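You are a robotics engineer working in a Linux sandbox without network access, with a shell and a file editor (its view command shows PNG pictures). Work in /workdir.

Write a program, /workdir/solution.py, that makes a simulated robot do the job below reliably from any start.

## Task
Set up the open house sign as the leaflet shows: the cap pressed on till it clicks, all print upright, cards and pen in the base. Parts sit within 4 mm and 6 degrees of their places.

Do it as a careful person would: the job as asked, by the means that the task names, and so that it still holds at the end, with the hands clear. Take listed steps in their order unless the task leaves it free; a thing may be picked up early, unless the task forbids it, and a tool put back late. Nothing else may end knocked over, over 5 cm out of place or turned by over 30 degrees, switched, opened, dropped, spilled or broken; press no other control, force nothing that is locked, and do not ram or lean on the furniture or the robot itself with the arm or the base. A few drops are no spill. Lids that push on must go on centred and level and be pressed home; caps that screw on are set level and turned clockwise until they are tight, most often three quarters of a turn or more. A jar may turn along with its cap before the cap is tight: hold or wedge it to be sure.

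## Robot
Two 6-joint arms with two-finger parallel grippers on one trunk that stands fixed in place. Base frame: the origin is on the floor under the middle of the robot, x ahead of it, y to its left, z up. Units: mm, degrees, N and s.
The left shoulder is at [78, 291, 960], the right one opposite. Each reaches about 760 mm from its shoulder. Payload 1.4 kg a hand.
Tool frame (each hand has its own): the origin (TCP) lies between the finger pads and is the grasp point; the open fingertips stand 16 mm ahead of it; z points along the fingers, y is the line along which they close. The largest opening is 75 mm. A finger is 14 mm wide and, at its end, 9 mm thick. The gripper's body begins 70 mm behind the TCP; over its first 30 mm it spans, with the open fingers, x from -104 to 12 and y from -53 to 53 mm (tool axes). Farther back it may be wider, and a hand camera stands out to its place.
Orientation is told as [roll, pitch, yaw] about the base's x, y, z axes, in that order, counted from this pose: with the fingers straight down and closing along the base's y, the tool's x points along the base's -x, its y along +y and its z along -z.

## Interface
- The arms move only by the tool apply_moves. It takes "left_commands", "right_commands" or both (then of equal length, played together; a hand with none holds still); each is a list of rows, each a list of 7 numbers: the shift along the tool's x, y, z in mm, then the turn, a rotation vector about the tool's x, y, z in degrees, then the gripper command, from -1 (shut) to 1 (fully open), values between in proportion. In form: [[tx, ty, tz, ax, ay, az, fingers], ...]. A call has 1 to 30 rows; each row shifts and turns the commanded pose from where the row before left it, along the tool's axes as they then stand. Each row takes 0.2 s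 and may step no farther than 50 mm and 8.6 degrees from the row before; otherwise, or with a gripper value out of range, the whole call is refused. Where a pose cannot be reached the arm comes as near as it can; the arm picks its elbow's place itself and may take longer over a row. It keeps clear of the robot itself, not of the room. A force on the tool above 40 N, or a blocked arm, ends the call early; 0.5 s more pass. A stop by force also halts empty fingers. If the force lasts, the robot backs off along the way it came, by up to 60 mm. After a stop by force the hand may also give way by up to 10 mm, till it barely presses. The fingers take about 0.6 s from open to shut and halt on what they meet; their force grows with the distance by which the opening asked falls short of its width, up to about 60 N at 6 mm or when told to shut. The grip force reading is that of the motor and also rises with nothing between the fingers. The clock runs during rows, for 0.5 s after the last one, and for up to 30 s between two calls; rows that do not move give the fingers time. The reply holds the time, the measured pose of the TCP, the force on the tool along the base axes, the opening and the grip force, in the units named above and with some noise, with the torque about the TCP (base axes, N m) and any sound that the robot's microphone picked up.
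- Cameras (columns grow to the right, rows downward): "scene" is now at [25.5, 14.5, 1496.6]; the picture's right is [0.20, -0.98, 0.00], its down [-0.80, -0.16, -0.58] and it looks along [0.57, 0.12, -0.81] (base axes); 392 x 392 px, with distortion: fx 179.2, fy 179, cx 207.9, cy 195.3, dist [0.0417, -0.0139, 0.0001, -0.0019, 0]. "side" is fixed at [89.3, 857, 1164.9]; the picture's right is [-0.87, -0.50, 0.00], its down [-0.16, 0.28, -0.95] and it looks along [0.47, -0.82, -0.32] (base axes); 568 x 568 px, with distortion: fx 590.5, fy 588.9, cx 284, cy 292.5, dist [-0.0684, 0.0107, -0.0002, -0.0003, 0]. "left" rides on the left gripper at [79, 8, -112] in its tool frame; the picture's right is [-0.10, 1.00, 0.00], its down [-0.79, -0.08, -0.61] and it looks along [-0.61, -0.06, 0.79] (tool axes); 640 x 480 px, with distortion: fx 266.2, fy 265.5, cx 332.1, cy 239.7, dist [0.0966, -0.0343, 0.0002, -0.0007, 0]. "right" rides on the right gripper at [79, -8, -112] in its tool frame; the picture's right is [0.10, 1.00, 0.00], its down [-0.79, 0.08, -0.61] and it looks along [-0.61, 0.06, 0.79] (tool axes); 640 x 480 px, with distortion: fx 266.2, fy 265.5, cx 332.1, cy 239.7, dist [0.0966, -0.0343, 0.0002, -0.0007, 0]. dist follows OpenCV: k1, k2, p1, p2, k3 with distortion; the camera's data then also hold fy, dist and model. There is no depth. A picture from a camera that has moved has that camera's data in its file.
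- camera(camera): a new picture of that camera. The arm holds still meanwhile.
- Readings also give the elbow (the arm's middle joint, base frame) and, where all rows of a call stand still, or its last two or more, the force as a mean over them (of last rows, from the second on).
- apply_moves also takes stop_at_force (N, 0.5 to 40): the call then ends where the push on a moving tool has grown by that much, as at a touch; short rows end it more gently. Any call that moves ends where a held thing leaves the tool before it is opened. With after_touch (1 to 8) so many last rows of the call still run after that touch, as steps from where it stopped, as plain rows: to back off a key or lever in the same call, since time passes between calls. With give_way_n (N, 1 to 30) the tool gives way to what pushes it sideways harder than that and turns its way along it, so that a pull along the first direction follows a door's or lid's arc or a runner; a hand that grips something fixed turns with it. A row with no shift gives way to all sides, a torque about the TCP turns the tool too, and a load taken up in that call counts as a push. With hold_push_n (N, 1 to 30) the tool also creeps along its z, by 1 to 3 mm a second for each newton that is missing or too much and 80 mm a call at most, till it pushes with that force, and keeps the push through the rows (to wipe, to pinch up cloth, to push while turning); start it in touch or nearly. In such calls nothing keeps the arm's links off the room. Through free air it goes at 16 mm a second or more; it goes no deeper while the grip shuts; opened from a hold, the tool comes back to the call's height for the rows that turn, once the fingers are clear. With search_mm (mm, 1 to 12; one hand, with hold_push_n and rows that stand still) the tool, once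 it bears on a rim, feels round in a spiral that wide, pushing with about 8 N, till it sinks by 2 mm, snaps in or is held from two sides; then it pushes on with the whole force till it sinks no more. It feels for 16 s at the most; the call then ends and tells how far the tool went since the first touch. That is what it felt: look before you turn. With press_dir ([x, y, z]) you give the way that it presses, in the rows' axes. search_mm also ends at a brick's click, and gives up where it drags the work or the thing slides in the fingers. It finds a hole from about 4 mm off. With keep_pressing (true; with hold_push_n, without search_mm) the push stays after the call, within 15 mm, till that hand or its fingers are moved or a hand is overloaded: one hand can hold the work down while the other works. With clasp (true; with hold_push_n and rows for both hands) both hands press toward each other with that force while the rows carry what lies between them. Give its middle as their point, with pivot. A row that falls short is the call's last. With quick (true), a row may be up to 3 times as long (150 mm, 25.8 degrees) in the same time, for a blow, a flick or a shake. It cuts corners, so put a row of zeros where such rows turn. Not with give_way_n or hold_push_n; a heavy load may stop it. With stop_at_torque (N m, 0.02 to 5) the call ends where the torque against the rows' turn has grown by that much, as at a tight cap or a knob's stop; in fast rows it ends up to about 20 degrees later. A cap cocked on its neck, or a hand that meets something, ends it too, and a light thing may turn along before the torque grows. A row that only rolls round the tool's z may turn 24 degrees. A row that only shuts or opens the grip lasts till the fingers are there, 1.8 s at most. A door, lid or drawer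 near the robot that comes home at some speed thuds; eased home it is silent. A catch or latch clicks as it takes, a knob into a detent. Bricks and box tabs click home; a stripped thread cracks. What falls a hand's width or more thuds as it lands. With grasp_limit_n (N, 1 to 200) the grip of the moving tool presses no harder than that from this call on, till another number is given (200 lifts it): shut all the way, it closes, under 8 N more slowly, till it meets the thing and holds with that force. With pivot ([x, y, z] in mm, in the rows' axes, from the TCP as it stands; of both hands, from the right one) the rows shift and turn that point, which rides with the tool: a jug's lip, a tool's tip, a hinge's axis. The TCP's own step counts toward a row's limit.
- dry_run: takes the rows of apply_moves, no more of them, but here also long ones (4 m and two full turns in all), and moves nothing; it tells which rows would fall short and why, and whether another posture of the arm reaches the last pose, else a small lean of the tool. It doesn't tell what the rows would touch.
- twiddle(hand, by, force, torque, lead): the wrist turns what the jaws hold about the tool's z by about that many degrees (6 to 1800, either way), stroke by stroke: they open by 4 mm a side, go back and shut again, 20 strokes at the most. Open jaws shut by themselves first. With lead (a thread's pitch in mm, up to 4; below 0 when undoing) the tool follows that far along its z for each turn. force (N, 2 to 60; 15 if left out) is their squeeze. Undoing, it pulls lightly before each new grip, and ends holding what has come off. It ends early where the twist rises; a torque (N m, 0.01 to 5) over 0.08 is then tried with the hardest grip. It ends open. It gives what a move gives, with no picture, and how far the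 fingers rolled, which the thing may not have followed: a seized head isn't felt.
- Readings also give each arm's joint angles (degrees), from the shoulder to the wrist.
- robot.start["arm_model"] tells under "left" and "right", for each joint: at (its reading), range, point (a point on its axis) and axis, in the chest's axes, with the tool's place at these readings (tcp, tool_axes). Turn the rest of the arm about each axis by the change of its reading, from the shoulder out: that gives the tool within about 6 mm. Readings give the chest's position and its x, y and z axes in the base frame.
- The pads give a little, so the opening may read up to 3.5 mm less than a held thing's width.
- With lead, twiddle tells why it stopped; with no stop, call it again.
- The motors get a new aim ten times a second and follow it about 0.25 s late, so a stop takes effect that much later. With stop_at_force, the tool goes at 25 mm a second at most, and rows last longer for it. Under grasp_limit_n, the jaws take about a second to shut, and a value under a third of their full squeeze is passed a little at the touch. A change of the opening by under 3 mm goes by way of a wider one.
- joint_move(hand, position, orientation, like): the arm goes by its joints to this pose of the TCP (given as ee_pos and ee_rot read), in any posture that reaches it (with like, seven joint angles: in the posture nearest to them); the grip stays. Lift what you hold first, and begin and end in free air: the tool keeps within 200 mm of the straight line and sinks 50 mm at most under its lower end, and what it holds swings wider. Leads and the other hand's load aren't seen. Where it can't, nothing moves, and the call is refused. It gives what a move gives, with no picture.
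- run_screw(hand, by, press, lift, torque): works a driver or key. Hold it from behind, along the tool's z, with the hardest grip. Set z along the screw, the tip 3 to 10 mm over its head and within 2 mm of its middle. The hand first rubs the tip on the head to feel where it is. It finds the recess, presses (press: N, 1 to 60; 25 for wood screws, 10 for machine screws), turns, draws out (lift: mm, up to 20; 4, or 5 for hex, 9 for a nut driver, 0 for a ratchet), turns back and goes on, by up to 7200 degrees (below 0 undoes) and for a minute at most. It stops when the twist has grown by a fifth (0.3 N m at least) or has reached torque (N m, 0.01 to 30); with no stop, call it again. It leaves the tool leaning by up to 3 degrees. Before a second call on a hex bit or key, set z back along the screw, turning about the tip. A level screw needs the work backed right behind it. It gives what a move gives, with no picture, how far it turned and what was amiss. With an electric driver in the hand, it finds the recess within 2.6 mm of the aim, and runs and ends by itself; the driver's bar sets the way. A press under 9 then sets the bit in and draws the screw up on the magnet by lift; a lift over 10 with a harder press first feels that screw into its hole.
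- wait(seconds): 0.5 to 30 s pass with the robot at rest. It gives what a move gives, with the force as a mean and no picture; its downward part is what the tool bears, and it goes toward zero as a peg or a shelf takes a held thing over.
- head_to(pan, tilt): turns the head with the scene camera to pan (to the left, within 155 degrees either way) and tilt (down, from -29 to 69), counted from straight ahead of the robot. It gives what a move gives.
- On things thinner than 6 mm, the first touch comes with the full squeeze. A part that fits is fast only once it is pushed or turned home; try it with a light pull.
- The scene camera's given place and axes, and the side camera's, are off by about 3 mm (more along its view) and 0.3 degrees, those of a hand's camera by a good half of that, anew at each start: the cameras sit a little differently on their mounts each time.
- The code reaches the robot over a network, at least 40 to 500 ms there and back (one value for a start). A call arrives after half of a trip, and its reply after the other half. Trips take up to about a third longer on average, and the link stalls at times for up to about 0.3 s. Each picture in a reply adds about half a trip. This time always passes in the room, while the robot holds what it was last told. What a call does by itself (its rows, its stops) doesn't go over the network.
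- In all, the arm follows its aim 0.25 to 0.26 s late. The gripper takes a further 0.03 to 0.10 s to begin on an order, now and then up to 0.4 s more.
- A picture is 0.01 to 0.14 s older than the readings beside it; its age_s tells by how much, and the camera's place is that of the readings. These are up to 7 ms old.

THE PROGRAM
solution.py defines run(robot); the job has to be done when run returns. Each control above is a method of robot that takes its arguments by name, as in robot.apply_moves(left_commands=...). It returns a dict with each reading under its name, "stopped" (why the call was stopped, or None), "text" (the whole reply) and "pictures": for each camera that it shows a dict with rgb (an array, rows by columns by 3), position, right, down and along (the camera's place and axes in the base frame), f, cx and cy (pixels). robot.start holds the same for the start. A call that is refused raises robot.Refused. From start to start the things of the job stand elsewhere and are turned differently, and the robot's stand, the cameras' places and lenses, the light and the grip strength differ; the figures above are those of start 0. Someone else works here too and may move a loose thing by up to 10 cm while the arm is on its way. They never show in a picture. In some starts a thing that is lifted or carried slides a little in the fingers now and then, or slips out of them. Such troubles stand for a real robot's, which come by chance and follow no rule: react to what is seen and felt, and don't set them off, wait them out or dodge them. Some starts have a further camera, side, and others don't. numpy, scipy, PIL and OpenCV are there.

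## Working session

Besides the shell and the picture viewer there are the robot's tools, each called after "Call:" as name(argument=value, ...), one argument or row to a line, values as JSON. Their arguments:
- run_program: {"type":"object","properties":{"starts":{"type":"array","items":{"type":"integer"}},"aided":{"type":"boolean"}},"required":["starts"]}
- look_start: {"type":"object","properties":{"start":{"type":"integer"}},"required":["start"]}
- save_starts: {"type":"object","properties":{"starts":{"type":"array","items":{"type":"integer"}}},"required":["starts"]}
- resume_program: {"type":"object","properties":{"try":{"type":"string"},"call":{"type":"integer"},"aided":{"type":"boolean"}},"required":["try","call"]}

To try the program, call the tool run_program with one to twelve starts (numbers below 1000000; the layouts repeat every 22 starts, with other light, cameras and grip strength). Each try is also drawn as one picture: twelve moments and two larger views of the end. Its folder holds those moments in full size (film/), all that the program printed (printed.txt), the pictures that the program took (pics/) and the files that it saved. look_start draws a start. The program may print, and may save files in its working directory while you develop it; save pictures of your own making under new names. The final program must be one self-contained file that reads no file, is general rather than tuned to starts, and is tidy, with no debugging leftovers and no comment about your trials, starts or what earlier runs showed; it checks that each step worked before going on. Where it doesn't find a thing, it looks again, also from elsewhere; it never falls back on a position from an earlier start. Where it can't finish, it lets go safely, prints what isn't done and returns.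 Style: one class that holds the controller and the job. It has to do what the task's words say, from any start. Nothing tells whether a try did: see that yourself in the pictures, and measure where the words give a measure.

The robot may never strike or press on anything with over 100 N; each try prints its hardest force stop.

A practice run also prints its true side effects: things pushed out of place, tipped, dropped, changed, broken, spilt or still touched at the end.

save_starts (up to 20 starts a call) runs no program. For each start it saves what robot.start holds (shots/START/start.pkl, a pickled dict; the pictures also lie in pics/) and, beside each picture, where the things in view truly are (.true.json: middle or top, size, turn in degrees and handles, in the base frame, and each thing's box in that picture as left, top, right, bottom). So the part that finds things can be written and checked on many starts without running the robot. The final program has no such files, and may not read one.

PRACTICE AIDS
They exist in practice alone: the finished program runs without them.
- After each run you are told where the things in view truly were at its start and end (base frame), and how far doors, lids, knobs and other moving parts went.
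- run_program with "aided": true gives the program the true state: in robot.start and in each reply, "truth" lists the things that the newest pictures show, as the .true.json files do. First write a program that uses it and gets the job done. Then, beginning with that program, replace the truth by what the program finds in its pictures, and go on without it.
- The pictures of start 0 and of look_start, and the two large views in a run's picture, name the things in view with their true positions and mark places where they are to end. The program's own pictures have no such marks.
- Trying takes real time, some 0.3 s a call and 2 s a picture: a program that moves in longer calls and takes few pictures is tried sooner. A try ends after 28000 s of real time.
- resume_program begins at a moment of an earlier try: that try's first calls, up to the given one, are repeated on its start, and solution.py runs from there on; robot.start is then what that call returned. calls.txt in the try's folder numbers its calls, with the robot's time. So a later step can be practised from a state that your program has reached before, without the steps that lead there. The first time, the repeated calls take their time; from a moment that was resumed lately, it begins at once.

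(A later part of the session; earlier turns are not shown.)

```bash
cd /workdir; cat src/g_work.py; cat dev/dbg.py
```

```text
    # ------------------------------------------------------------ watching the work

    def lookouts(self, hand, point, offsets, others=None):
        """Of camera poses at these offsets from the point, those in free reach; the fingers leave the point in view."""
        count = len(offsets)
        ray = np.c_[self.rng.uniform((-.5, -.55), (.5, -.1), (count, 2)), np.ones(count)]
        lenses = frame(point + offsets, -offsets, self.rng.normal(size=(count, 3))) @ inverse(frame(0 * Z, ray, X))
        q, room = self.joints_for(hand, lenses @ inverse(self.cameras[hand]['mount']))
        usable = np.flatnonzero(room > 5)[:700]
        usable = usable[self.clearance(hand, q[usable], others) > 28]
        return lenses[usable], q[usable], abs(q[usable] - self.q[hand]) @ SWEEP

    def go_to_one(self, hand, goals):
        """Goes to the first of these joint angles to which there is a free way. Returns whether there was one."""
        way = next(filter(None, (self.route(hand, q) for q in goals)), [])
        with contextlib.suppress(Setback):
            for via in way:
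                self.glide(hand, via)
        return bool(way)

    def overlook(self, hand, point, slant):
        """Takes this hand to where it looks down on a point of the table, from so far beside it. Returns whether it did."""
        offsets = slant + self.rng.normal(size=(12000, 3)) * (70, 70, 45) + 350 * Z
        lenses, q, way = self.lookouts(hand, point, offsets)
        local = carry(inverse(lenses), point)
        cost = (np.linalg.norm(lenses[:, :3, 3] - point - slant - 350 * Z, axis=1) + way / 3
                + 300 * np.linalg.norm(local[:, :2] / local[:, 2:] - (0, -.35), axis=1) + 100 * lenses[:, :3, 1] @ unit(slant))
        return self.go_to_one(hand, q[np.argsort(cost)[:4]])

    def watch(self, hand, name, other, point, others):
        """Takes this free hand to where it best sees how two things lie to each other, clear of the other arm at others."""
        picture, self.opening[hand] = self.cameras[hand], OPEN
        offsets = unit(self.rng.normal(size=(6000, 3))) * np.exp(self.rng.uniform(4.8, 6.1, (6000, 1)))
        offsets[:, 2] = abs(offsets[:, 2])
        lenses, q, way = self.lookouts(hand, point, offsets, others)
        distance = np.linalg.norm(lenses[:, :3, 3] - point, axis=1)
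        firmness, found = np.linalg.inv(self.doubt(name, other, point) + 1e-9 * np.eye(6)), []
        for i in np.argsort(distance + .7 * way + self.rng.uniform(0, 160, len(way)))[:60]:
            noise = 0
            for each in (name, other):
                pose, blinds = self.where(each), self.blinds(each, **{hand: lenses[i] @ inverse(picture['mount'])})
                samples = edge_samples(picture, lenses[i], SHAPES[each], pose, blinds)
                slope = np.einsum('ni,nik->nk', samples.normal, samples.slope) @ adjoint(inverse(pose) @ shift(point))
                noise = noise + np.linalg.inv(slope.T * trust(samples) @ slope + np.diag(spread(30, 30) ** -2))
            found.append((self.vagueness(name, np.linalg.inv(firmness + np.linalg.inv(noise))) * (1 + way[i] / 1000), i))
        self.go_to_one(hand, [q[i] for _, i in sorted(found)[:4]])

    def may_have_slid(self, name, share=1.):
        hand = self.held_by[name]
        angles = (5, 8, 5) if name == 'panel' else (.7, 5, .7)
        self.loosen([name], self.tool(hand) @ shift(8 * Z), spread((3, .2, 3), angles) * share)

    def may_have_moved(self, name, share=1.):
        if name in self.held_by:
            self.may_have_slid(name, share)
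        elif name in self.sign:
            self.loosen(self.sign, self.middle('base'), spread((2, 2, .1), (.05, .05, 1)) * share)
            self.may_have_rocked(share)
        else:
            self.loosen([name], self.middle(name), spread((4, 4, .2), (.2, .2, 2)) * share)

    def may_have_rocked(self, share=1.):
        """Each part of the sign has some play in its join, and takes along those that it bears."""
        for name in self.sign[1:]:
            borne = [each for each in self.sign if name in lineage(each)]
            about = self.where(name) @ shift(JOINS[name].mouth + 12 * Z * (name != 'panel'))
            self.loosen(borne, about, spread(.2, JOINS[name].play) * share)

    # ------------------------------------------------------------ handling

    def grips_it(self, hand, name, grasp):
        """Whether the fingers' opening is that of this grasp."""
        return self.width[hand] > .5 and -4.5 < self.width[hand] - GRASPS[name].width[grasp] < 2.5

    def confirm(self, name, *cameras):
        """Makes sure by sight of where a part is; if it has shifted, it is sought round there."""
        for share in (0, 3):
            self.may_have_moved(name, share)
            qualities = [self.look(camera, name)['quality'][name] for camera in cameras]
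            if max(qualities) > GOOD_FIT or max(qualities) == 0:
                return
        raise Setback('it is not where it was')

    def take(self, name, hand, grasp):
        """Grips a part that lies somewhere or is in the other hand, and frees it."""
        grasps, giver = GRASPS[name], self.held_by.get(name)

        def goal(back):
            return self.where(name) @ (grasps.grip if giver else grasps.reach)[grasp] @ shift(-back * Z)

        self.opening[hand] = grasps.opening[grasp]
        self.travel(hand, self.joints_for(hand, goal(40), True)[0])
        self.may_have_moved(name)
        for back in (20, 0):
            self.confirm(name, *filter(None, (hand, giver)))
            self.slide(hand, goal(back), 5)
        self.look(hand, name)
        self.settle(hand, goal(0), 12 * Z, (goal(0), spread(2, 5)), -goal(0)[:3, 2])
        if self.gap(*placed_balls(goal(0), self.opening[hand]), {}) < 3:     # the fingertips feel for the table
            self.slide(hand, shift(-5 * Z) @ self.tool(hand), 2, learn=False)
        seen = twist_of(inverse(goal(0)) @ self.tool(hand))
        self.grip(hand, 0)
        if not self.grips_it(hand, name, grasp):
            self.grip(hand, grasps.opening[grasp])
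            self.slide(hand, goal(40))
            raise Setback('the grip missed')
        if giver:
            self.grip(giver, grasps.opening[self.grasp])
        self.grasp = grasp
        self.put(name, inverse(grasps.grip[grasp] @ motion(seen * (1, 0, 1, 0, 1, 0))), spread(.5, 1), hand)
        self.may_have_slid(name, .6)
        if giver:
            self.slide(giver, self.tool(giver) @ shift(-40 * Z))
        else:
            self.slide(hand, shift(45 * Z) @ self.tool(hand), 5)
        self.confirm(name, hand)

    def release(self, name, pose, sigma):
        """Opens the fingers and draws them back; the part stays at the pose."""
        hand = self.held_by[name]
        self.grip(hand, GRASPS[name].opening[self.grasp])
        self.put(name, pose, sigma)
        self.slide(hand, self.tool(hand) @ shift(-40 * Z), 5)

    def carry_to(self, name, pose):
        hand = self.held_by[name]
        self.travel(hand, self.joints_for(hand, pose @ inverse(self.pose[name]), True)[0])
        self.may_have_slid(name)
        self.confirm(name, hand)

    def lay(self, name, pose):
        """Sets the held part down on the table."""
        hand = self.held_by[name]
        self.carry_to(name, shift(45 * Z) @ pose)
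        for height in (12, -3):
            self.slide(hand, shift(height * Z) @ pose @ inverse(self.pose[name]), 4, learn=False)
        self.release(name, level(name, self.where(name), pose), spread((3, 3, .2), (.05, .05, 2)))
        self.look(hand, name)

    def offset(self, name, pose):
        """Where the part's mouth is, seen from this pose of it in its join: along the way out, and across it."""
        join = JOINS[name]
        miss = carry(inverse(self.where(join.on)) @ self.where(name), join.mouth) - carry(pose, join.mouth)
        return miss @ join.out, miss - (miss @ join.out) * join.out

    def insert(self, name):
        """Brings the held part over its place, aligns it by sight and pushes it home."""
        hand, join = self.held_by[name], JOINS[name]
        helper = OTHER[hand]
        self.relabel(name, inverse(join.turns[self.joining(name, self.things())[hand][:, self.grasp].argmin()]))

        def pose_at(out):
            return self.where(join.on) @ shift(join.out * out) @ join.let_go

        def tool_at(out):
            return pose_at(out) @ inverse(self.pose[name])

        self.may_have_moved(join.on)
        self.carry_to(name, pose_at(join.depth + 20))
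        way = self.joints_for(hand, np.array([tool_at(join.depth + 20), tool_at(0), tool_at(0) @ shift(-40 * Z)]))[0]
        for _ in range(3):
            point = carry(pose_at(join.depth), join.mouth)
            self.watch(helper, name, join.on, point, list(way))
            self.look(helper, join.on, name)
            doubt = self.vagueness(name, self.doubt(name, join.on, point))
            if doubt < 2.5:
                self.slide(hand, tool_at(join.depth + 7), 5)
            if doubt < .65:
                break
        if doubt > 2.5:
            raise Setback('its place is not to be seen')
        for _ in range(4):
            for _ in range(3):
                self.look(hand, join.on, name)
                self.look(helper, join.on, name)
                target = self.target(name, join.depth + 3)
                if np.linalg.norm(self.miss(hand, *target[:3])[0]) < 1.2:
                    break
                self.settle(hand, *target)
            self.push_home(name)
            self.may_have_moved(join.on, .5)
            self.may_have_slid(name, .5)
            self.look(hand, join.on, name)
            self.look(helper, join.on, name)
            along, across = self.offset(name, join.let_go)
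            if self.clicked or along < join.enough and np.linalg.norm(across) < 3.5:
                break
            self.slide(hand, tool_at(join.depth + 7), 4, learn=False)
            self.may_have_moved(join.on, .5)
        else:
            self.slide(hand, tool_at(join.depth + 25), 5)
            raise Setback('it does not go in')
        self.release(name, self.where(join.on) @ join.seat, spread(1.5, 1.5))
        self.sign.append(name)
        self.may_have_rocked()
        if not any([self.sees(camera, name) for camera in (hand, helper)]):
            self.check(name)

    def check(self, name):
        """Makes sure that a part of the sign sits in its place."""
        if not self.shows(name):
            raise Setback('it is not in its place')

    def target(self, name, out):
        """What nudge needs to bring the held part to so far out from where it is let go."""
        join = JOINS[name]
        parent = self.where(join.on)
        return (parent @ shift(join.out * out) @ join.let_go @ inverse(self.pose[name]), carry(self.pose[name], join.mouth),
                (parent, join.tolerance), parent[:3, :3] @ join.out)

    def push_home(self, name):
        """Goes in step by step; where the part sticks, pushes harder and shakes it."""
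        hand, join = self.held_by[name], JOINS[name]
        force, along, self.clicked = -1, self.offset(name, join.let_go)[0], False
        while force <= join.push:
            goal, mouth, tolerance, out = self.target(name, max(along - 7, -2))
            if force <= 0:
                self.nudge(hand, goal, mouth, tolerance, out)
            else:
                angles = np.arange(20) * np.pi / 4
                circle = np.c_[np.cos(angles), np.sin(angles)] * np.sin(angles / 5)[:, None] * 1.5
                shaken = self.joints_for(hand, shift(circle @ frame(0 * Z, out, X)[:3, :2].T) @ goal, True)[0]
                torque = -force * out @ jacobian(hand, self.q[hand], carry(self.tool(hand), mouth))[:3] / 1000
                self.drive(hand, np.vstack([self.line(hand, goal, 2), shaken]), learn=False,
                           extra=np.degrees(torque / STIFFNESS))
            self.note_push(name, force)
            before, along = along, self.offset(name, join.let_go)[0]
            stuck = before - along < 3
            if self.clicked or name != 'cap' and along < (join.enough - 1 if stuck else 1):
                break
            force = force + (1 if force < 0 else 2) if stuck else -1

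    def note_push(self, name, force):
        pass

    def bring(self, name, place=None):
        """Takes a part to its place in the sign, or to a place on the table, by as many grasps as it takes."""
        for _ in range(8):
            holder, things = self.held_by.get(name), self.things(name)
            if place is None:
                ends = {hand: cost.min(0) for hand, cost in self.joining(name, things).items()}
            else:
                ends = {hand: self.handling(name, hand, place[None], self.grips(name), 45 * Z, things)[0] for hand in HANDS}
            if holder:
                starts = {hand: np.full(len(ends[hand]), np.inf) for hand in HANDS}
                starts[holder][self.grasp] = 0
            else:
                starts = self.picking(name, self.things())
            hand, grasp, move = self.first_move(name, starts, ends)
            if not holder:
                self.take(name, hand, grasp)
            elif move is None:
                return self.insert(name) if place is None else self.lay(name, place)
            elif move[1] is None:
                self.lay(name, move[0])
            else:
                self.carry_to(name, move[0])
                self.take(name, OTHER[hand], move[1])
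        raise Setback('too many grasps')

import sys,pickle,time,os
sys.path.insert(0,'/workdir/dev')
from core import *
import core
np.set_printoptions(precision=1,suppress=True,linewidth=200)
NAMES={'sign base':('base',[0,0,19]),'sign post':('post',[0,0,127.5]),'sign arm':('arm',[82.5,-6,23]),'post cap':('cap',[0,0,18]),'sign panel':('panel',[0,0,69]),'open house strip':('strip',[0,0,21]),'business card pack':('cards',[0,0,25.5]),'pen':('pen',[0,0,67])}
def yaw(M): return np.degrees(np.arctan2(M[1,0],M[0,0]))
def overlay(s,p,lens=None,sc=1):
    im=cv2.resize(p['rgb'][...,::-1],None,fx=sc,fy=sc,interpolation=cv2.INTER_CUBIC).copy()
    lens=s.lens(p) if lens is None else lens
    for n,M in s.things().items():
        if not len(SHAPES[n].edges): continue
        e=edge_samples(p,lens,SHAPES[n],M,s.blinds(n))
        if not len(e.pixels): continue
        o,c=edge_offsets(p,e,1.5)
        for u,g in zip(e.pixels,(c>0)&(abs(o)<.7)):
            x,y=np.rint((u+.5)*sc-.5).astype(int); im[y,x]=(0,255,0) if g else (255,0,255)
            if sc>1: im[y:y+2,x:x+2]=im[y,x]
    return im[::-1,::-1] if p['camera']!='scene' else im
class Link:
    def __init__(s,r,log): s.r=r;s.n=0;s.log=log;s.start=r.start;s.Refused=getattr(r,'Refused',Exception);s.truth={};s.t=0;s.take(r.start)
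    def take(s,x):
        for t in x.get('truth') or []:
            if t['name'] in NAMES: s.truth[NAMES[t['name']][0]]=dict(t,n=s.n)
        s.t=x.get('time_s',s.t)
    def __getattr__(s,k):
        f=getattr(s.r,k)
        def g(**kw):
            s.n+=1;x=f(**kw);s.take(x)
            odd=[l for l in x['text'].split('\n') if 'allow a turn' not in l and not l.split(':')[0].startswith(('left_','right_','time_s','chest','head pan','truth','stops so far')) and l.strip()] if k!='camera' else []
            if odd or x.get('stopped'): s.log('REPLY',k,x.get('stopped'),[l[:200] for l in odd[:3]],x.get('heard'))
            return x
        return g
class Debug(SignSetter):
    def __init__(s,robot):
        s.file=open('log.txt','w');s.t0=time.time();s.cpu=time.process_time();os.makedirs('ov',exist_ok=True);s.robot=None
        super().__init__(Link(robot,s.log))
    def log(s,*a):
        print('[%d]'%(s.robot.n if s.robot else 0),*a,file=s.file,flush=True)
    def snapshot(s): return {k:v for k,v in s.__dict__.items() if k not in('robot','file','t0','cpu','before','cameras')}|{'cameras':{c:{k:(v if k!='rgb' else np.broadcast_to(np.uint8(0),v.shape)[...,:0]) for k,v in p.items() if k not in('light','colour','distance','maps','known','burnt','solids')} for c,p in s.cameras.items()}}
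    def save(s,tag): pickle.dump(s.snapshot(),open('state_%s_%d.pkl'%(tag,s.robot.n),'wb'));s.log('SAVED',tag)
    def load(s,path): s.__dict__.update(pickle.load(open(path,'rb')));s.robot.n=int(path[:-4].split('_')[-1])
    def retrail(s): s.trail={hand: np.array([[0, -.2, -.2, 0, 0, 0]] * 2) for hand in HANDS}
    def versus(s,n):
        t=s.robot.truth.get(n)
        if not t or n not in s.pose or t['n']<s.robot.n: return ''
        c=[v[1] for v in NAMES.values() if v[0]==n][0];M=s.where(n)
        return str(carry(M,c)-t['centre'])
    def true_rel(s,n):
        T=s.robot.truth
        if n not in T or 'base' not in T: return ''
        B=true_pose(T['base'])[1];c=[v[1] for v in NAMES.values() if v[0]==n][0];M=np.eye(4);k=n
        while k!='base': M=JOINS[k].seat@M;k=JOINS[k].on
        return 'TRUE %s yaw %d tilt %s'%(carry(inverse(B),T[n]['centre'])-carry(M,c),T[n]['yaw']-T['base']['yaw'],T[n]['tilt'])
    def snap(s,camera):
        s.before=pickle.dumps(s.snapshot_light());p=super().snap(camera)
        pickle.dump((s.before,{k:v for k,v in p.items() if k not in('light','colour','distance','rgb','burnt')}),open('ov/%03d.pkl'%s.robot.n,'wb'))
        cv2.imwrite('ov/%03d_raw.png'%s.robot.n,p['rgb'][...,::-1]);return p
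    def snapshot_light(s): return {k:v for k,v in s.snapshot().items() if k not in('before','reply')}
    def look(s,camera,*last):
        p=super().look(camera,*last)
        s.log('look',camera,' '.join('%s %.2f%s'%(n,q,s.versus(n)) for n,q in p['quality'].items() if n in last),'~',' '.join('%s %.2f'%(n[:3],q) for n,q in p['quality'].items() if q and n not in last))
        if len(last)==2 and last[1] in s.held_by:
            j=JOINS[last[1]];a,c=s.offset(last[1],j.let_go);s.log('   offset %.1f'%a,c,np.degrees(twist_of(inverse(s.where(j.on)@j.let_go)@s.where(last[1]))[3:]),'doubt %.2f'%s.vagueness(last[1],s.doubt(last[1],j.on,carry(s.where(last[1]),j.mouth))))
        return p
    def note_find(s,name,c):
        s.log('find',name,' '.join('%.2f(%d,%d,%d)'%(x.score,*carry(x.pose,SHAPES[name].centre)[:2],yaw(x.pose)) for x in sorted(c,key=lambda x:-x.score)[:8]))
    def settle(s,hand,goal,point,tol,away):
        n=s.robot.n;super().settle(hand,goal,point,tol,away)
        if s.robot.n>n: s.log('settle',hand,s.robot.n-n,'miss',s.miss(hand,goal,point,tol)[0])
    def note_push(s,name,force):
        h=s.held_by[name];j=JOINS[name];a,c=s.offset(name,j.let_go)
        s.log('push',name,'F',force,'along %.1f'%a,c,np.degrees(twist_of(inverse(s.where(j.on)@j.let_go)@s.where(name))[3:]),'lag',s.lag(h))
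    def take(s,name,hand,grasp):
        s.log('TAKE',name,hand,grasp);super().take(name,hand,grasp)
        s.log('in hand',twist_of(inverse(GRASPS[name].grip[grasp])@inverse(s.pose[name]))/spread(1,1),'width',s.width[hand],'lag',s.lag(hand));s.save('took_'+name)
    def lay(s,name,pose):
        s.log('LAY',name,pose[:3,3],round(yaw(pose)));super().lay(name,pose)
    def insert(s,name):
        s.log('INSERT',name);super().insert(name);j=JOINS[name]
        s.log('inserted',name,s.true_rel(name),twist_of(inverse(s.where(j.on)@j.seat)@s.where(name))/spread(1,1))
    def watch(s,hand,name,other,point,others):
        super().watch(hand,name,other,point,others);s.log('watch',hand,'from',(s.tool(hand)@s.cameras[hand]['mount'])[:3,3]-point,'doubt %.2f'%s.vagueness(name,s.doubt(name,other,point)))
    def grip(s,hand,opening):
        super().grip(hand,opening);s.log('grip',hand,opening,'->',s.width[hand],s.reply[hand+'_grasp_force'])
    def route(s,hand,goal,over=False):
        t=time.time();w=super().route(hand,goal,over)
        if w is None or time.time()-t>2: s.log('route',hand,over,w and len(w),'%.1fs'%(time.time()-t))
        return w
    def note_setback(s,e):
        import traceback
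        s.log('SETBACK',s.at_hand,e,[f.name for f in traceback.extract_tb(e.__traceback__)][1:]);s.save('setback')
    def note_track(s,n,Q): s.log('tracked',n,' '.join('%.2f'%q for q in Q))
    def find_everything(s):
        super().find_everything();s.log('FOUND',*[n[:3]+s.versus_any(n) for n in GRASPS],np.array(s.clutter).round().tolist());s.save('found')
    def versus_any(s,n):
        t=s.robot.truth.get(n)
        return str((carry(s.where(n),[v[1] for v in NAMES.values() if v[0]==n][0])-t['centre']).round()) if t else ''
    def better_place(s):
        p=super().better_place();s.log('PLACE',s.where('base')[:2,3],round(yaw(s.where('base'))),'%.0f'%s.outlook(s.where('base')),*((p[:2,3],round(yaw(p)),'%.0f'%s.outlook(p)) if p is not None else ()));return p
    def bring(s,name,place=None):
        super().bring(name,place);s.log('DONE',name,'real %.0f sim %.0f'%(time.time()-s.t0,s.robot.t));s.save('done_'+name)
    def check(s,name):
        super().check(name);j=JOINS[name];s.log('CHECK',name,s.true_rel(name),twist_of(inverse(s.where(j.on)@j.seat)@s.where(name))/spread(1,1))
    def end(s): s.log('END real %.0f cpu %.0f sim %.0f'%(time.time()-s.t0,time.process_time()-s.cpu,s.robot.t))
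def true_pose(t):
    n,c=NAMES[t['name']];M=turn(Z,float(t['yaw']))@AS_LAID_OUT[n]
    return n,shift(np.r_[(t['centre']-carry(M,c))[:2],TABLE])@M
def place_by_truth(s,truth):
    for t in truth:
        if t['name'] in NAMES:
            n,M=true_pose(t)
            s.put(n,M,spread((8,8,.8),(1.5,1.5,2)) if n in STANDS else spread((8,8,.2),(.05,.05,2)))
            if n in STANDS: s.pose[STANDS[n][0]]=M@STANDS[n][1]
def go_on(s):
    keep=s.take_over;left=[1]
    def skip():
        if left[0]: left[0]-=1
        else: keep()
    s.take_over=skip;s.run()
Debug.go_on=go_on
_snap=Debug.snapshot
Debug.snapshot=lambda s:{k:v for k,v in _snap(s).items() if k!='take_over'}
```

```bash
cd /workdir; sed -n 268,295p src/e_class.py; cat tools/plan3.py tools/s.sh tools/l.sh tools/res.sh tools/st.py tools/ed.py tools/build.sh dev/sol_full.py; ls runs; ls tools
```

```text
        """The stand that a part in this rest sits in, if any, with its pose."""
        return {STANDS[name][0]: pose @ STANDS[name][1]} if name in STANDS and rest is AS_LAID_OUT[name] else {}

    def search(self, name, pictures, rests):
        """The best match in the prepared pictures for a thing that lies in one of the rests, and the best elsewhere."""
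        model = SHAPES[name]
        candidates = [c for rest in rests for c in likely_poses(
            pictures, model, rest, FACING.get(name, 180) if rest is AS_LAID_OUT[name] else 180, self.rng)]
        candidates = sorted(candidates, key=lambda c: -c.score)[:6]
        for c in candidates:
            fits, stand = [], self.stand_under(name, c.pose, c.rest)
            for picture in sorted(pictures, key=lambda p: -colour_score([p], model, c.pose[None])[0])[:4]:
                root = adjoint(inverse(c.pose) @ shift(carry(c.pose, model.centre))) * spread((4, 4, 2), (1, 1, 3))
                solids = np.vstack([picture['solids']] + [placed(SHAPES[key].solids, at) for key, at in stand.items()])
                fit = align(picture, picture['lens'], model, c.pose, root @ root.T, solids, self.rng)
                fits += [fit] if fit else []
            counts = np.array([min(fit.count, 80) for fit in fits])
            merits = counts * np.array([fit.quality for fit in fits]) ** 2
            if fits:
                c.pose = fits[merits.argmax()].pose
                c.score = max(c.score, colour_score(pictures, model, c.pose[None])[0])
            c.score *= merits.sum() / (counts.sum() + 12)
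        self.note_find(name, candidates)
        candidates.sort(key=lambda c: -c.score)
        reach = np.linalg.norm(np.ptp(model.corners, axis=0)) / 2
        elsewhere = [c for c in candidates if apart(c.pose, candidates[0].pose, model.centre)[0] > reach]
        return candidates[0], (elsewhere + [Record(score=0, pose=candidates[0].pose)])[0]

import os; os.environ['OMP_NUM_THREADS']='1'
import sys,glob;sys.path.insert(0,'/workdir/dev')
from dbg import *
import json
def truth(n):
    out={}
    for k in (n,n+22):
        for f in glob.glob(f'/workdir/shots/{k}/pics/*.true.json'):
            d=json.load(open(f))
            for t in (d if isinstance(d,list) else d.get('things',d)): out.setdefault(t['name'],t)
        if len([1 for x in out if x in NAMES])==8: break
    return out
def make(n):
    st=pickle.load(open(f'/workdir/shots/{n}/start.pkl','rb'));s=SignSetter(Record(start=st))
    f='/workdir/runs/022_start%d/found.pkl'%(88+n if n>11 else 110+n)
    if os.path.exists(f): s.put('leaflet',pickle.load(open(f,'rb'))['pose']['leaflet'],0)
    else:
        P=[develop(s.register('scene',st['pictures']['scene']))];s.prepare(P);s.put('leaflet',s.search('leaflet',P,RESTS['leaflet'])[0].pose,0)
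    for h in HANDS: s.aim[h]=s.q[h]=PARKED
    place_by_truth(s,truth(n).values());s.keep_out=SURROUNDINGS
    s.mark_area();return s
def chain_of(s,name,ends_of):
    txt='';starts=s.picking(name,s.things())
    try:
        for k in range(5):
            h,g,m=s.first_move(name,starts,ends_of());txt+=h[0]+str(g)
            if m is None: break
            if m[1] is None: txt+='T';s.pose[name]=m[0];starts=s.picking(name,s.things())
            else: txt+='H';starts={k:np.full(len(GRASPS[name].grip),np.inf) for k in HANDS};starts[OTHER[h]][m[1]]=0
    except Setback: txt+='FAIL'
    return txt
if __name__=='__main__':
  for n in map(int,sys.argv[1:]):
    s=make(n);t=time.time();b=s.pose['base'];c0=s.outlook(b);p=s.better_place()
    out='%d L%s %s %d %.0f'%(n,s.pose['leaflet'][:2,3].round(),b[:2,3].round(),yaw(b),c0)
    if p is not None:
        out+=' -> %s %d %.0f '%(p[:2,3].round(),yaw(p),s.outlook(p))+chain_of(s,'base',lambda:{h:s.handling('base',h,p[None],s.grips('base'),45*Z,s.things('base'))[0] for h in HANDS});s.pose['base']=p
    out+=' (%.0fs)'%(time.time()-t);t=time.time()
    for name,j in JOINS.items():
        out+=' %s %s'%(name[:3],chain_of(s,name,lambda:{h:c.min(0) for h,c in s.joining(name,s.things(name)).items()}));s.pose[name]=s.pose[j.on]@j.seat
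    print(out,'(%.0fs)'%(time.time()-t),flush=True)
#!/bin/sh
# short summary of runs
for r in "$@"; do echo "== $r"; grep -a "FOUND\|PLACE\|TAKE\|LAY\|SETBACK\|inserted\|CHECK\|REPLY\|END\|Error\|File \|DONE" /workdir/runs/$r/log.txt | grep -v "heard: snap" | cut -c1-210 | tail -${N:-60}; done
#!/bin/sh
# l.sh run [pattern to drop]
grep -v "find \|SAVED\|^ *\^\|^ *~" /workdir/runs/$1/log.txt | sed 's/ ~.*//' | grep -v "look [a-z]* *$" | grep -v "${2:-zzzz}" | cut -c1-170
#!/bin/sh
# res.sh run statefile : solution.py that resumes from a saved state
cat > /workdir/solution.py <<EOT
import os; os.environ['OMP_NUM_THREADS']='1'
import sys,traceback; sys.path.insert(0,'/workdir/dev')
from dbg import *
def run(robot):
    s=Debug(robot)
    try:
        s.load('/workdir/runs/$1/$2'); ${3:-s.go_on()}
    except Exception: s.log(traceback.format_exc())
    finally: s.end()
EOT
import os; os.environ['OMP_NUM_THREADS']='1'
import sys,glob;sys.path.insert(0,'/workdir/dev')
from dbg import *
START=pickle.load(open('/workdir/shots/0/start.pkl','rb'))
def at(run,n):
    """state before picture n, with the picture"""
    s=SignSetter(Record(start=START));cams=s.cameras
    b,p=pickle.load(open('/workdir/runs/%s/ov/%03d.pkl'%(run,n),'rb'));s.__dict__.update(pickle.loads(b))
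    p['rgb']=cv2.imread('/workdir/runs/%s/ov/%03d_raw.png'%(run,n))[...,::-1].copy();return s,develop(p)
def state(run,n):
    s=SignSetter(Record(start=START));s.__dict__.update(pickle.load(open(glob.glob('/workdir/runs/%s/state_*_%d.pkl'%(run,n))[0],'rb')));return s
def sub(f,a,b,n=1):
    f=f if '/' in f else [x for x in __import__('glob').glob('src/%s_*.py'%f)][0]
    s=open(f).read(); assert s.count(a)>=1,(f,a); open(f,'w').write(s.replace(a,b,n))
#!/bin/sh
cd /workdir; cat src/[a-z]_*.py > dev/core.py
import os; os.environ['OMP_NUM_THREADS']='1'
import sys,traceback; sys.path.insert(0,'/workdir/dev')
from dbg import *
def run(robot):
    s=Debug(robot)
    try: s.run()
    except Exception: s.log(traceback.format_exc())
    finally: s.end()
003_start15
004_start15
005_start15
006_start18
006_start9
007_start10
008_start10
009_start0
010_start0
011_start0
012_start0
013_start0
013_start1
013_start14
013_start2
013_start5
013_start9
014_start1
015_start1
016_start1
017_start1
017_start12
017_start4
018_start12
019_start1
020_start14
020_start2
021_start14
022_start100
022_start101
022_start102
022_start103
022_start104
022_start105
022_start106
022_start107
022_start108
022_start109
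022_start110
022_start111
023_start8
024_start8
025_start0
025_start6
026_start5
026_start9
ba.py
ba2.py
bloom.py
build.sh
cal.py
col.py
col2.py
col3.py
crop.py
data.py
dia.py
ed.py
fall.sh
fnd.py
fr.py
fr2.py
l.sh
land.py
lay.py
leaf.py
m.py
maps.py
mont.py
ov.py
plan2.py
plan3.py
plan_all.py
qual.py
rect.py
res.sh
s.sh
st.py
t1.py
t2.py
t3.py
t4.py
t5.py
t6.py
t7.py
z.py
```

```bash
cd /workdir; N=200 sh tools/s.sh 026_start9; N=40 sh tools/s.sh 026_start5
```

```text
== 026_start9
[23] FOUND bas[-4.  7.  0.] pos[-5.  8. -0.] arm[-4.  7. -0.] cap[-6.  8. -0.] pan[-1.  7.  0.] str[-4.  6. -3.] car[-3.  6. -0.] pen[-2.  5.  0.] [[[572.0, 508.0, 740.0], [708.0, 604.0, 828.0]], [[588.0, 596.0
[23] PLACE [502.4  60.1] 112 inf [543.4  73.9] -28 51
[23] TAKE base left 9
[32] LAY base [465.9  27.2 740. ] 89
[39] TAKE base right 0
[50] LAY base [543.4  73.9 740. ] -28
[51] REPLY apply_moves stopped in row 23 (right hand): the arm was blocked; the commanded pose is now the measured one ['stopped in row 23 (right hand): the arm was blocked; the commanded pose is now the measur
[53] SETBACK base stopped in row 23 (right hand): the arm was blocked; the commanded pose is now the measured one ['work', 'bring', 'bring', 'lay', 'lay', 'carry_to', 'travel', 'glide', 'drive', 'send']
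[57] PLACE [564.5  20.1] 45 inf [544.   61.4] -31 52
[57] LAY base [544.   61.4 740. ] -31
[62] REPLY apply_moves stopped in row 7 (right hand): the held thing left the tool; the commanded pose is now the measured one ['stopped in row 7 (right hand): the held thing left the tool; the commanded pose i
[64] SETBACK base stopped in row 7 (right hand): the held thing left the tool; the commanded pose is now the measured one ['work', 'bring', 'bring', 'lay', 'lay', 'slide', 'drive', 'send']
[84] PLACE [546.5  65.1] -31 52
[84] TAKE post left 61
[97] TAKE post right 162
[135] inserted post TRUE [-0.1 -0.3 -0.5] yaw -90 tilt 0 [ 0.4 -0.5 -2.1 -0.1 -0.4  0.3]
[135] DONE post real 356 sim 407
[135] TAKE arm left 4
[186] inserted arm TRUE [ 3.5  0.3 -2. ] yaw 0 tilt 2 [-0.3  0.2  0.6  0.3  0.9  0.3]
[186] DONE arm real 458 sim 528
[186] TAKE cap left 23
[242] inserted cap TRUE [ 3.6 -0.4  0. ] yaw 181 tilt 1 [ 0.8  1.2  0.2 -0.9  0.1  0.7]
[242] DONE cap real 570 sim 671
[242] TAKE panel right 7
[341] inserted panel TRUE [ 0.7  3.2 -3.8] yaw 0 tilt 2 [ -0.6 -12.2   0.1  -5.9  -0.1  -0.3]
[341] DONE panel real 730 sim 869
[341] TAKE strip right 149
[352] TAKE strip left 6
[353] REPLY apply_moves None ['heard: thud, thud'] thud, thud
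[378] SETBACK strip its place is not to be seen ['work', 'bring', 'bring', 'insert', 'insert']
[449] inserted strip TRUE [ 3.4  0.5 -3. ] yaw 0 tilt 2 [-0.4  0.5 -0.4  0.   0.5  0.7]
[449] DONE strip real 1014 sim 1171
[449] TAKE cards right 17
[463] TAKE cards left 24
[515] inserted cards TRUE [ 0.2 -0.1  0. ] yaw 0 tilt 0 [ 0.2  0.1  0.1 -0.4 -0.2  0.1]
[515] DONE cards real 1147 sim 1316
[515] TAKE pen right 13
[527] TAKE pen left 94
[607] SETBACK pen it does not go in ['work', 'bring', 'bring', 'insert', 'insert']
[637] inserted pen TRUE [ 0.4 -0.4  0. ] yaw 79 tilt 0 [ 0.1 -1.4  0.  -0.1 -0.1  0.1]
[637] DONE pen real 1377 sim 1563
[642] CHECK post TRUE [ 2.1 -0.3  0.5] yaw -90 tilt 1 [ 0.6 -0.5  1.2  0.1  1.1  0.6]
[646] CHECK arm TRUE [ 3.3  0.2 -2. ] yaw 0 tilt 2 [-0.8  0.5  0.2  0.7  0.9 -0.2]
[648] CHECK cap TRUE [ 3.5 -0.6  0. ] yaw 181 tilt 1 [ 0.3  0.2  0.4 -0.2 -0.1  1.3]
[650] CHECK panel TRUE [ 1.2  0.5 -3.8] yaw 0 tilt 2 [-0.6 -2.1 -0.2 -1.3  0.3  0. ]
[652] CHECK strip TRUE [ 3.4  0.5 -3. ] yaw 0 tilt 2 [ 0.1  0.8 -0.5 -0.2  0.1 -0.2]
[654] CHECK cards TRUE [ 0.2 -0.1  0. ] yaw 0 tilt 0 [ 1.2 -0.2 -0.5 -0.  -0.3  0.3]
[657] CHECK pen TRUE [ 0.4 -0.4  0. ] yaw 79 tilt 0 [ 0.3 -0.8  2.5  0.1 -0.3  0.2]
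[662] END real 1447 cpu 353 sim 1658
== 026_start5
[25] FOUND bas[ 3.  4. -0.] pos[2. 5. 0.] arm[ 3.  5. -0.] cap[2. 4. 0.] pan[4. 5. 1.] str[ 4.  5. -1.] car[ 4.  4. -0.] pen[4. 5. 0.] [[[532.0, 604.0, 740.0], [620.0, 844.0, 804.0]], [[636.0, 620.0, 740.0], [6
[25] PLACE [573.5 186.1] -149 84 [557.5 184.5] -30 38
[25] TAKE base left 7
[35] SETBACK base no way to bring it to its place ['work', 'bring', 'bring', 'first_move']
[39] PLACE [568.2 189.7] -151 77 [558.  140.3] -24 38
[39] SETBACK base no way to bring it to its place ['work', 'bring', 'bring', 'first_move']
[52] PLACE [301.7 493. ] -136 inf [568.7 179.8] -34 39
[52] SETBACK base no way to bring it to its place ['work', 'bring', 'bring', 'first_move']
[53] LAY base [543.9 189.9 740. ] -167
[66] PLACE [545.1 190.5] -167 inf [558.6 185.5] -18 38
[66] SETBACK base no way to bring it to its place ['work', 'bring', 'bring', 'first_move']
[85] PLACE [544.6 190.5] -167 62 [553.3 202. ] -24 39
[85] TAKE base left 7
[95] LAY base [578.6 171.8 740. ] -93
[103] REPLY apply_moves None ["left hand out of reach, approached as far as the arm can: row 1 (row 1: the arm can't take that pose from this posture; short by 0.0 mm and 4.0 degrees)"] None
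[105] SETBACK base the arm fell short ['work', 'bring', 'bring', 'lay', 'lay', 'release', 'grip', 'grip', 'send']
[124] PLACE [576.3 171.7] -93 inf [565.1 180.8] -25 39
[124] TAKE base left 1
[129] SETBACK base it is not where it was ['work', 'bring', 'bring', 'take', 'take', 'confirm']
[150] PLACE [632.1 164.6] -95 inf [548.  195.2] -27 38
[150] SETBACK base no way to bring it to its place ['work', 'bring', 'bring', 'first_move']
[156] PLACE [632.6 165.4] -95 inf [554.  188.2] -32 38
[156] SETBACK base no way to bring it to its place ['work', 'bring', 'bring', 'first_move']
[177] PLACE [632.5 164.4] -95 inf [547.3 181.3] -31 39
[177] SETBACK base no way to bring it to its place ['work', 'bring', 'bring', 'first_move']
[183] PLACE [632.4 164.2] -95 inf [543.7 202.1] -18 39
[183] SETBACK base no way to bring it to its place ['work', 'bring', 'bring', 'first_move']
[203] PLACE [632.4 164.4] -95 inf [570.  173.1] -23 39
[203] SETBACK base no way to bring it to its place ['work', 'bring', 'bring', 'first_move']
[209] PLACE [632.9 164.5] -95 inf [561.6 181.1] -32 39
[209] SETBACK base no way to bring it to its place ['work', 'bring', 'bring', 'first_move']
[230] PLACE [632.5 164.5] -95 inf [542.4 136.4] -34 39
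[230] SETBACK base no way to bring it to its place ['work', 'bring', 'bring', 'first_move']
[236] PLACE [632.3 164.4] -95 inf [543.6 135.3] -26 39
[236] SETBACK base no way to bring it to its place ['work', 'bring', 'bring', 'first_move']
[257] PLACE [632.4 164.5] -95 inf [569.4 172.5] -31 39
[257] SETBACK base no way to bring it to its place ['work', 'bring', 'bring', 'first_move']
[263] PLACE [632.7 164.6] -95 inf [570.6 168.8] -34 39
[263] SETBACK base no way to bring it to its place ['work', 'bring', 'bring', 'first_move']
[266] END real 628 cpu 260 sim 819
```

```bash
cd /workdir; sh tools/l.sh 026_start9 | awk -F'[][]' '$2>=242 && $2<=449' | cut -c1-150
```

```text
[242] look right cap 0.62[-1.3  8.9  0.4]
[242] inserted cap TRUE [ 3.6 -0.4  0. ] yaw 181 tilt 1 [ 0.8  1.2  0.2 -0.9  0.1  0.7]
[242] DONE cap real 570 sim 671
[242] TAKE panel right 7
[244] look right panel 0.91[-2.5  7.4  0.9]
[246] look right panel 0.88[-2.   7.7  1. ]
[248] look right panel 0.88[-2.   7.7  1. ]
[249] grip right 0 -> 19.1 52.9
[251] look right panel 0.92[-2.3  5.9  1.4]
[251] in hand [-0.8 -0.6 -0.1 -0.4 -0.2  0.3] width 19.1 lag [-0.2 -2.2 -1.7  0.8 -0.5 -0.9]
[251] INSERT panel
[255] look right panel 0.85[-3.2  8.2  1.1]
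[256] watch left from [-28.1  73.5 205.9] doubt 0.33
[257] look left arm 0.90[-3.8  7.7  0.6] panel 0.64[-4.2  7.4  1.1]
[257]    offset 37.8 [ 1.5 -0.8 -2.9] [ 0.5 -0.1 -0.2] doubt 0.22
[259] look right arm 0.77[-3.9  7.7  0.6] panel 0.77[-3.8  7.9  1.7]
[259]    offset 24.3 [2.  0.3 1.3] [0.1 0.  0.1] doubt 0.25
[260] look left arm 0.85[-3.8  7.7  0.6] panel 0.64[-3.8  7.8  1.7]
[260]    offset 24.3 [1.9 0.3 1.2] [0.  0.  0.1] doubt 0.15
[268] settle right 8 miss [1.  0.7 0.  0.2 0.9 0.3]
[269] look right arm 0.73[-3.8  7.8  0.6] panel 0.83[-3.9  8.3  2. ]
[269]    offset 21.8 [-0.8 -0.2 -0.8] [-1.1 -1.2 -0.7] doubt 0.15
[270] look left arm 0.82[-3.8  7.8  0.6] panel 0.57[-3.9  8.2  2. ]
[270]    offset 21.8 [-0.8 -0.2 -0.9] [-1.1 -1.2 -0.7] doubt 0.15
[276] settle right 6 miss [ 0.7  0.5 -0.   0.1  0.4  0.7]
[277] look right arm 0.77[-3.8  7.9  0.6] panel 0.80[-3.8  7.7  1.4]
[277]    offset 21.1 [-0.7 -0.1 -0.3] [-0.7 -0.5 -1.3] doubt 0.14
[278] look left arm 0.81[-3.8  7.9  0.6] panel 0.58[-3.8  7.8  1.4]
[278]    offset 20.9 [-0.8 -0.1 -0.3] [-0.8 -0.4 -1.4] doubt 0.12
[279] push panel F -1 along 14.0 [-1.2  0.1  0.5] [ 0.9 -0.3 -0.7] lag [ 0.1  1.4 -0.7 -2.5 -0.9  0.7]
[280] push panel F -1 along 8.1 [0.1 0.5 1.7] [ 2.5 -0.3 -0.6] lag [ 0.1  1.5 -0.7 -2.5 -1.3  0.7]
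[281] push panel F -1 along 2.0 [-0.5 -0.1 -0.5] [ 3.6 -0.1  0. ] lag [ 0.   1.5 -0.8 -2.8 -1.1  0.9]
[282] push panel F -1 along 1.6 [-1.  -0.2 -0.6] [3.7 0.2 0.2] lag [ 0.1  1.2 -0.7 -2.4 -0.8 -1.1]
[283] look right arm 0.73[-4.2  7.8  0.7] panel 0.81[-4.9  8.2  0.9]
[283]    offset 1.3 [-0.7 -0.2 -0.7] [3.7 0.4 0.2] doubt 0.24
[284] look left arm 0.76[-3.9  7.9  0.7] panel 0.61[-4.1  3.7  5. ]
[284]    offset -4.4 [0.  1.3 4.6] [-6.7 -1.5  0.2] doubt 2.40
[286] look right arm 0.72[-2.5  7.5  0. ] panel 0.70[-2.7  6.2  0.8]
[286]    offset 25.3 [-4.3 -2.3 -8.3] [9.7 1.7 0.8] doubt 0.35
[287] look left arm 0.68[-3.8  8.2  0.9] panel 0.65[-4.5  6.8  0.3]
[287]    offset 25.2 [-4.9 -2.5 -9.2] [8.6 1.7 0.8] doubt 0.61
[294] settle right 7 miss [ 0.5  0.7 -0.2 -1.   0.   0.2]
[295] look right arm 0.62[-2.6  7.8  0.4] panel 0.81[-3.3  7.3  1.3]
[295]    offset 22.2 [0.6 0.1 0.3] [ 6.9  0.1 -0.5] doubt 0.31
[296] look left arm 0.70[-4.   8.2  0.7] panel 0.74[-4.7  7.8  2.1]
[296]    offset 21.7 [0.2 0.3 1.1] [ 5.8 -0.1 -0.4] doubt 0.58
[305] settle right 9 miss [ 0.5  0.9 -0.6 -0.8  0.5  0.1]
[306] look right arm 0.68[-2.8  8.1  0.4] panel 0.74[-3.6  6.9  1.3]
[306]    offset 23.0 [ 0.1 -0.2 -0.8] [ 6.  -0.3 -0.4] doubt 0.30
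[307] look left arm 0.71[-3.9  8.1  0.9] panel 0.64[-5.6  6.7  0.5]
[307]    offset 22.3 [-0.6 -0.5 -1.6] [ 4.5 -0.4 -0.2] doubt 0.57
[316] settle right 9 miss [ 0.5  1.3 -0.3 -0.7  0.3  0.2]
[317] push panel F -1 along 18.0 [-1.8 -0.  -0.1] [ 5.8 -0.2  0.2] lag [ 0.   1.4 -0.8 -2.9 -0.9  0.9]
[318] push panel F -1 along 12.5 [-0.6 -0.4 -1.5] [ 7.2 -0.1  0.4] lag [ 0.1  1.4 -0.8 -3.1 -0.8  1. ]
[319] push panel F -1 along 10.3 [-2.  -0.3 -0.9] [ 7.1 -0.7 -1.4] lag [ 0.2  1.2 -0.7 -2.5  0.7  0.6]
[320] push panel F 0 along 8.4 [-1.  -0.1 -0.3] [ 2.   0.1 -0.7] lag [ 0.2  1.2 -1.8  1.  -1.1 -1.2]
[321] look right arm 0.62[-4.3  8.4  0.9] panel 0.84[-3.6  8.9  1.7]
[321]    offset 12.5 [ 0.3 -0.3 -1.2] [ 3.8  0.5 -1.5] doubt 0.27
[322] look left arm 0.92[-4.4  8.3  1. ] panel 0.54[-3.7  7.8  1.8]
[322]    offset 12.6 [ 0.1 -0.4 -1.3] [ 4.1  0.5 -1.5] doubt 0.24
[324] look right arm 0.62[-3.5  7.6  1.1] panel 0.81[-3.2  7.2  1.9]
[324]    offset 20.7 [-3.4 -0.4 -1.4] [ 0.  -0.4  1.2] doubt 0.32
[325] look left arm 0.84[-4.3  8.2  1.3] panel 0.48[-3.1  7.3  0.8]
[325]    offset 20.8 [-2.6 -0.5 -1.9] [ 0.3 -0.2  0.6] doubt 0.53
[328] settle right 3 miss [ 0.1  1.  -0.2 -0.1 -0.1  0.2]
[329] look right arm 0.68[-3.2  7.2  0.8] panel 0.78[-2.7  6.3  1.7]
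[329]    offset 21.9 [-1.3  0.1  0.2] [0.4 0.  0.2] doubt 0.33
[330] look left arm 0.87[-4.2  8.3  1.3] panel 0.58[-3.7  6.1  0.7]
[330]    offset 22.6 [-0.  -0.2 -0.6] [ 0.7  0.2 -0.4] doubt 0.48
[331] push panel F -1 along 18.0 [0.5 0.7 2.6] [ 2.3 -0.3  0.2] lag [-0.3  1.5 -1.4 -2.6 -1.1  0.5]
[332] push panel F -1 along 12.2 [-0.7  0.   0.1] [3.1 0.1 1.1] lag [-0.3  1.5 -1.3 -2.9 -0.8  0.9]
[333] push panel F -1 along 11.2 [0.8 0.  0.1] [ 2.7 -0.6 -1.6] lag [ 0.3  1.3 -1.2 -2.4  0.8 -1. ]
[334] push panel F 0 along 5.6 [0.3 0.2 0.8] [ 4.3 -0.4 -0.9] lag [ 0.3  1.5 -1.3 -2.6 -1.   0.6]
[335] push panel F -1 along -0.2 [-1.2 -0.1 -0.3] [ 5.3 -0.  -0.4] lag [ 0.2  1.6 -1.3 -3.1 -1.3  0.7]
[336] look right arm 0.61[-4.1  7.4  1.1] panel 0.78[-3.6  7.9  1.5]
[336]    offset -0.8 [-1.5 -0.  -0. ] [ 4.7  0.3 -1.1] doubt 0.23
[337] look left arm 0.81[-4.4  8.   1.2] panel 0.54[-3.8  8.4  1.6]
[337]    offset -0.8 [-1.5 -0.  -0.1] [ 4.7  0.3 -1.1] doubt 0.23
[338] grip right 40 -> 40.3 0.2
[340] look right panel 0.82[-3.5  7.1  1.8]
[341] look left panel 0.75[-5.8  4.2  2.1]
[341] inserted panel TRUE [ 0.7  3.2 -3.8] yaw 0 tilt 2 [ -0.6 -12.2   0.1  -5.9  -0.1  -0.3]
[341] DONE panel real 730 sim 869
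[341] TAKE strip right 149
[343] look right strip 0.83[-1.7  7.5 -1.2]
[345] look right strip 0.89[-1.9  7.7 -1.1]
[347] look right strip 0.85[-1.8  7.9 -1. ]
[348] grip right 0 -> 3.0 53.2
[350] look right strip 0.84[-4.2 12.5  2.9]
[350] in hand [ 8.2 -0.4  3.2  1.2 -1.5 -0.2] width 3.0 lag [ 0.3 -3.  -2.1  0.7 -0.2  0.3]
[352] look right strip 0.69[-5.4  9.1  0.1]
[352] TAKE strip left 6
[353] REPLY apply_moves None ['heard: thud, thud'] thud, thud
[355] look left strip 0.82[-4.2  7.4  2. ]
[356] look right strip 0.73[-3.9  6.7  1. ]
[358] look left strip 0.84[-4.   6.7  1.9]
[359] look right strip 0.75[-4.   6.8  1.3]
[361] look left strip 0.83[-3.6  6.8  1.8]
[363] settle left 2 miss [ 0.  -0.4 -0.4  0.  -0.1  0. ]
[364] grip left 0 -> 2.8 52.9
[365] grip right 20.0 -> 20.0 0.1
[367] look left strip 0.94[-3.2  6.7  1.8]
[367] in hand [ 0.7 -0.2  0.6 -0.9  0.2  0.9] width 2.8 lag [ 0.3  0.4 -1.1  1.7  0.7 -0.5]
[367] INSERT strip
[371] look left strip 0.92[-2.9  6.9 -0.7]
[372] watch right from [  56.1 -181.6   99.6] doubt 5.94
[373] look right arm 0.23[ 71.6 -47.7   2.1] strip 0.89[-3.6  7.   0.6]
[373]    offset 43.0 [ 2.  -2.3  0. ] [ 0.9 -0.4  0. ] doubt 6.06
[375] watch right from [-127.8  -71.1  190. ] doubt 5.78
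[376] look right arm 0.41[ 71.5 -47.7   2.1] strip 0.93[-3.6  7.2  0.2]
[376]    offset 43.7 [ 2.2 -0.2  0. ] [ 2.7 -0.7  0.1] doubt 6.15
[377] watch right from [-139.1 -116.3  196. ] doubt 5.87
[378] look right arm 0.34[ 71.5 -47.7   2.1] strip 0.95[-3.8  6.9  0.6]
[378]    offset 44.1 [3.2 0.  0. ] [ 2.9 -0.8  0.1] doubt 6.12
[378] SETBACK strip its place is not to be seen ['work', 'bring', 'bring', 'insert', 'insert']
[379] grip right 75.0 -> 74.9 0.1
[380] look left strip 0.83[-3.8  6.6 -0.1]
[381] look left base 0.00[ 68.9 -52.4   0. ]
[383] watch right from [ -16.1 -328.9  166.1] doubt 4.12
[384] look right base 0.23[ 68.9 -52.4   0. ]
[385] look left base 0.00[ 68.9 -52.4   0. ]
[386] watch right from [  -0.5 -261.5  102.6] doubt 4.42
[387] look right base 0.27[ 66.1 -52.9   0. ]
[399] watch right from [-234.7 -150.4  100.9] doubt 4.37
[400] look right base 0.30[ 66.1 -52.8   0. ]
[401] look left base 0.00[ 66.1 -52.8   0. ]
[402] watch right from [-104.3 -284.    57.1] doubt 4.64
[403] look right base 0.39[ 66.1 -53.    0. ]
[404] look left base 0.00[ 66.1 -53.    0. ]
[404] tracked base 0.85 0.93 0.83 0.84
[405] watch right from [  -8.9 -179.4   59.5] doubt 2.71
[406] look right post 0.77[-4.8 10.7 -0.9]
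[408] watch right from [-164.5 -129.9  120. ] doubt 2.09
[409] look right arm 0.85[-5.1  8.1  0.2]
[411] watch right from [-196.6  -18.6   13.8] doubt 1.99
[412] look right cap 0.72[-2.   7.4  0.9]
[414] watch right from [-156.4 -141.7   53.9] doubt 1.26
[415] look right panel 0.79[-3.5  8.6  1.6]
[416] look left strip 0.91[-4.9 10.   0.7]
[416] INSERT strip
[420] look left strip 0.90[-2.5  2.8  5.6]
[421] watch right from [-92.7 -96.4 178. ] doubt 7.92
[422] look right arm 0.78[-5.4  7.5 -0.2] strip 0.93[-5.3  8.5  0. ]
[422]    offset 32.3 [-7.8  0.2  0. ] [ 0.4  4.2 -0.3] doubt 1.07
[425] watch right from [-206.2  -48.8   24.2] doubt 1.16
[426] look right arm 0.84[-5.4  7.5  0.3] strip 0.82[-3.7  8.3  0.5]
[426]    offset 25.2 [-0.7 -0.2  0. ] [0.2 1.6 0.6] doubt 0.54
[428] look left arm 0.81[-4.2  5.7 -0.4] strip 0.00[-3.7  7.9  0. ]
[428]    offset 26.0 [-1.7  0.5  0. ] [0.5 1.4 1. ] doubt 1.67
[429] look right arm 0.84[-3.3  8.  -0. ] strip 0.95[-3.5  7.7  0.4]
[429]    offset 26.3 [-1.3 -2.1  0. ] [-0.1  0.7  0.5] doubt 0.78
[431] settle left 2 miss [ 0.2 -0.1  0.7 -0.4 -0.4  0.1]
[432] look left arm 0.66[-3.9  7.4 -1.3] strip 0.00[-3.9  7.6  0.9]
[432]    offset 24.6 [-0.3  0.7  0. ] [ 1.5 -0.1 -0.3] doubt 1.69
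[433] look right arm 0.89[-3.8  7.7  0.1] strip 0.83[-2.   6.7  0.3]
[433]    offset 22.3 [2.1 0.7 0. ] [1.4 0.6 0.2] doubt 1.21
[436] settle left 3 miss [-0.4 -0.3 -0.5 -0.5 -0.1 -0.1]
[437] look left arm 0.85[-3.   7.6 -1.8] strip 0.00[-1.7  6.1  0.4]
[437]    offset 28.5 [-0.6 -0.3  0. ] [ 1.4 -0.5 -0.3] doubt 1.93
[438] look right arm 0.83[-3.6  8.   0.2] strip 0.92[-1.6  6.3  0.4]
[438]    offset 26.2 [0.4 0.  0. ] [1.2 0.2 0.2] doubt 1.13
[439] push strip F -1 along 19.6 [ 0.8 -0.5  0. ] [0.9 1.  0.2] lag [-0.2  0.9  0.1  1.6 -0.7  0.9]
[440] push strip F -1 along 16.9 [0.6 0.4 0. ] [1.1 1.3 0.1] lag [-0.2  1.2  0.   1.9 -0.7 -0.8]
[441] push strip F 0 along 13.7 [0.6 0.2 0. ] [0.7 1.7 0.3] lag [-0.2  1.3 -0.   1.5 -0.7  0.9]
[442] push strip F -1 along 9.8 [ 0.7 -0.4  0. ] [0.3 2.2 0.3] lag [-0.2  1.2  0.   1.5 -0.7  0.7]
[443] push strip F -1 along 0.3 [ 0.9 -0.6  0. ] [0.9 0.6 0.2] lag [-0.2 -1.6  0.6 -1.  -0.7 -1.1]
[444] look left arm 0.78[-3.4  8.   0.5] strip 0.00[-1.9  5.9 -0.3]
[444]    offset 0.0 [ 1.7 -0.1  0. ] [1.  0.9 0.5] doubt 3.07
[445] look right arm 0.87[-3.5  8.5  0.7] strip 0.89[-2.4  6.8  0.7]
[445]    offset 0.9 [ 1.  -0.1  0. ] [0.9 0.9 0.8] doubt 0.89
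[446] grip left 20.0 -> 20.0 0.1
[448] look left strip 0.00[-4.5  5.9  1.5]
[449] look right strip 0.94[-4.   7.2  0.5]
[449] inserted strip TRUE [ 3.4  0.5 -3. ] yaw 0 tilt 2 [-0.4  0.5 -0.4  0.   0.5  0.7]
[449] DONE strip real 1014 sim 1171
[449] TAKE cards right 17
```

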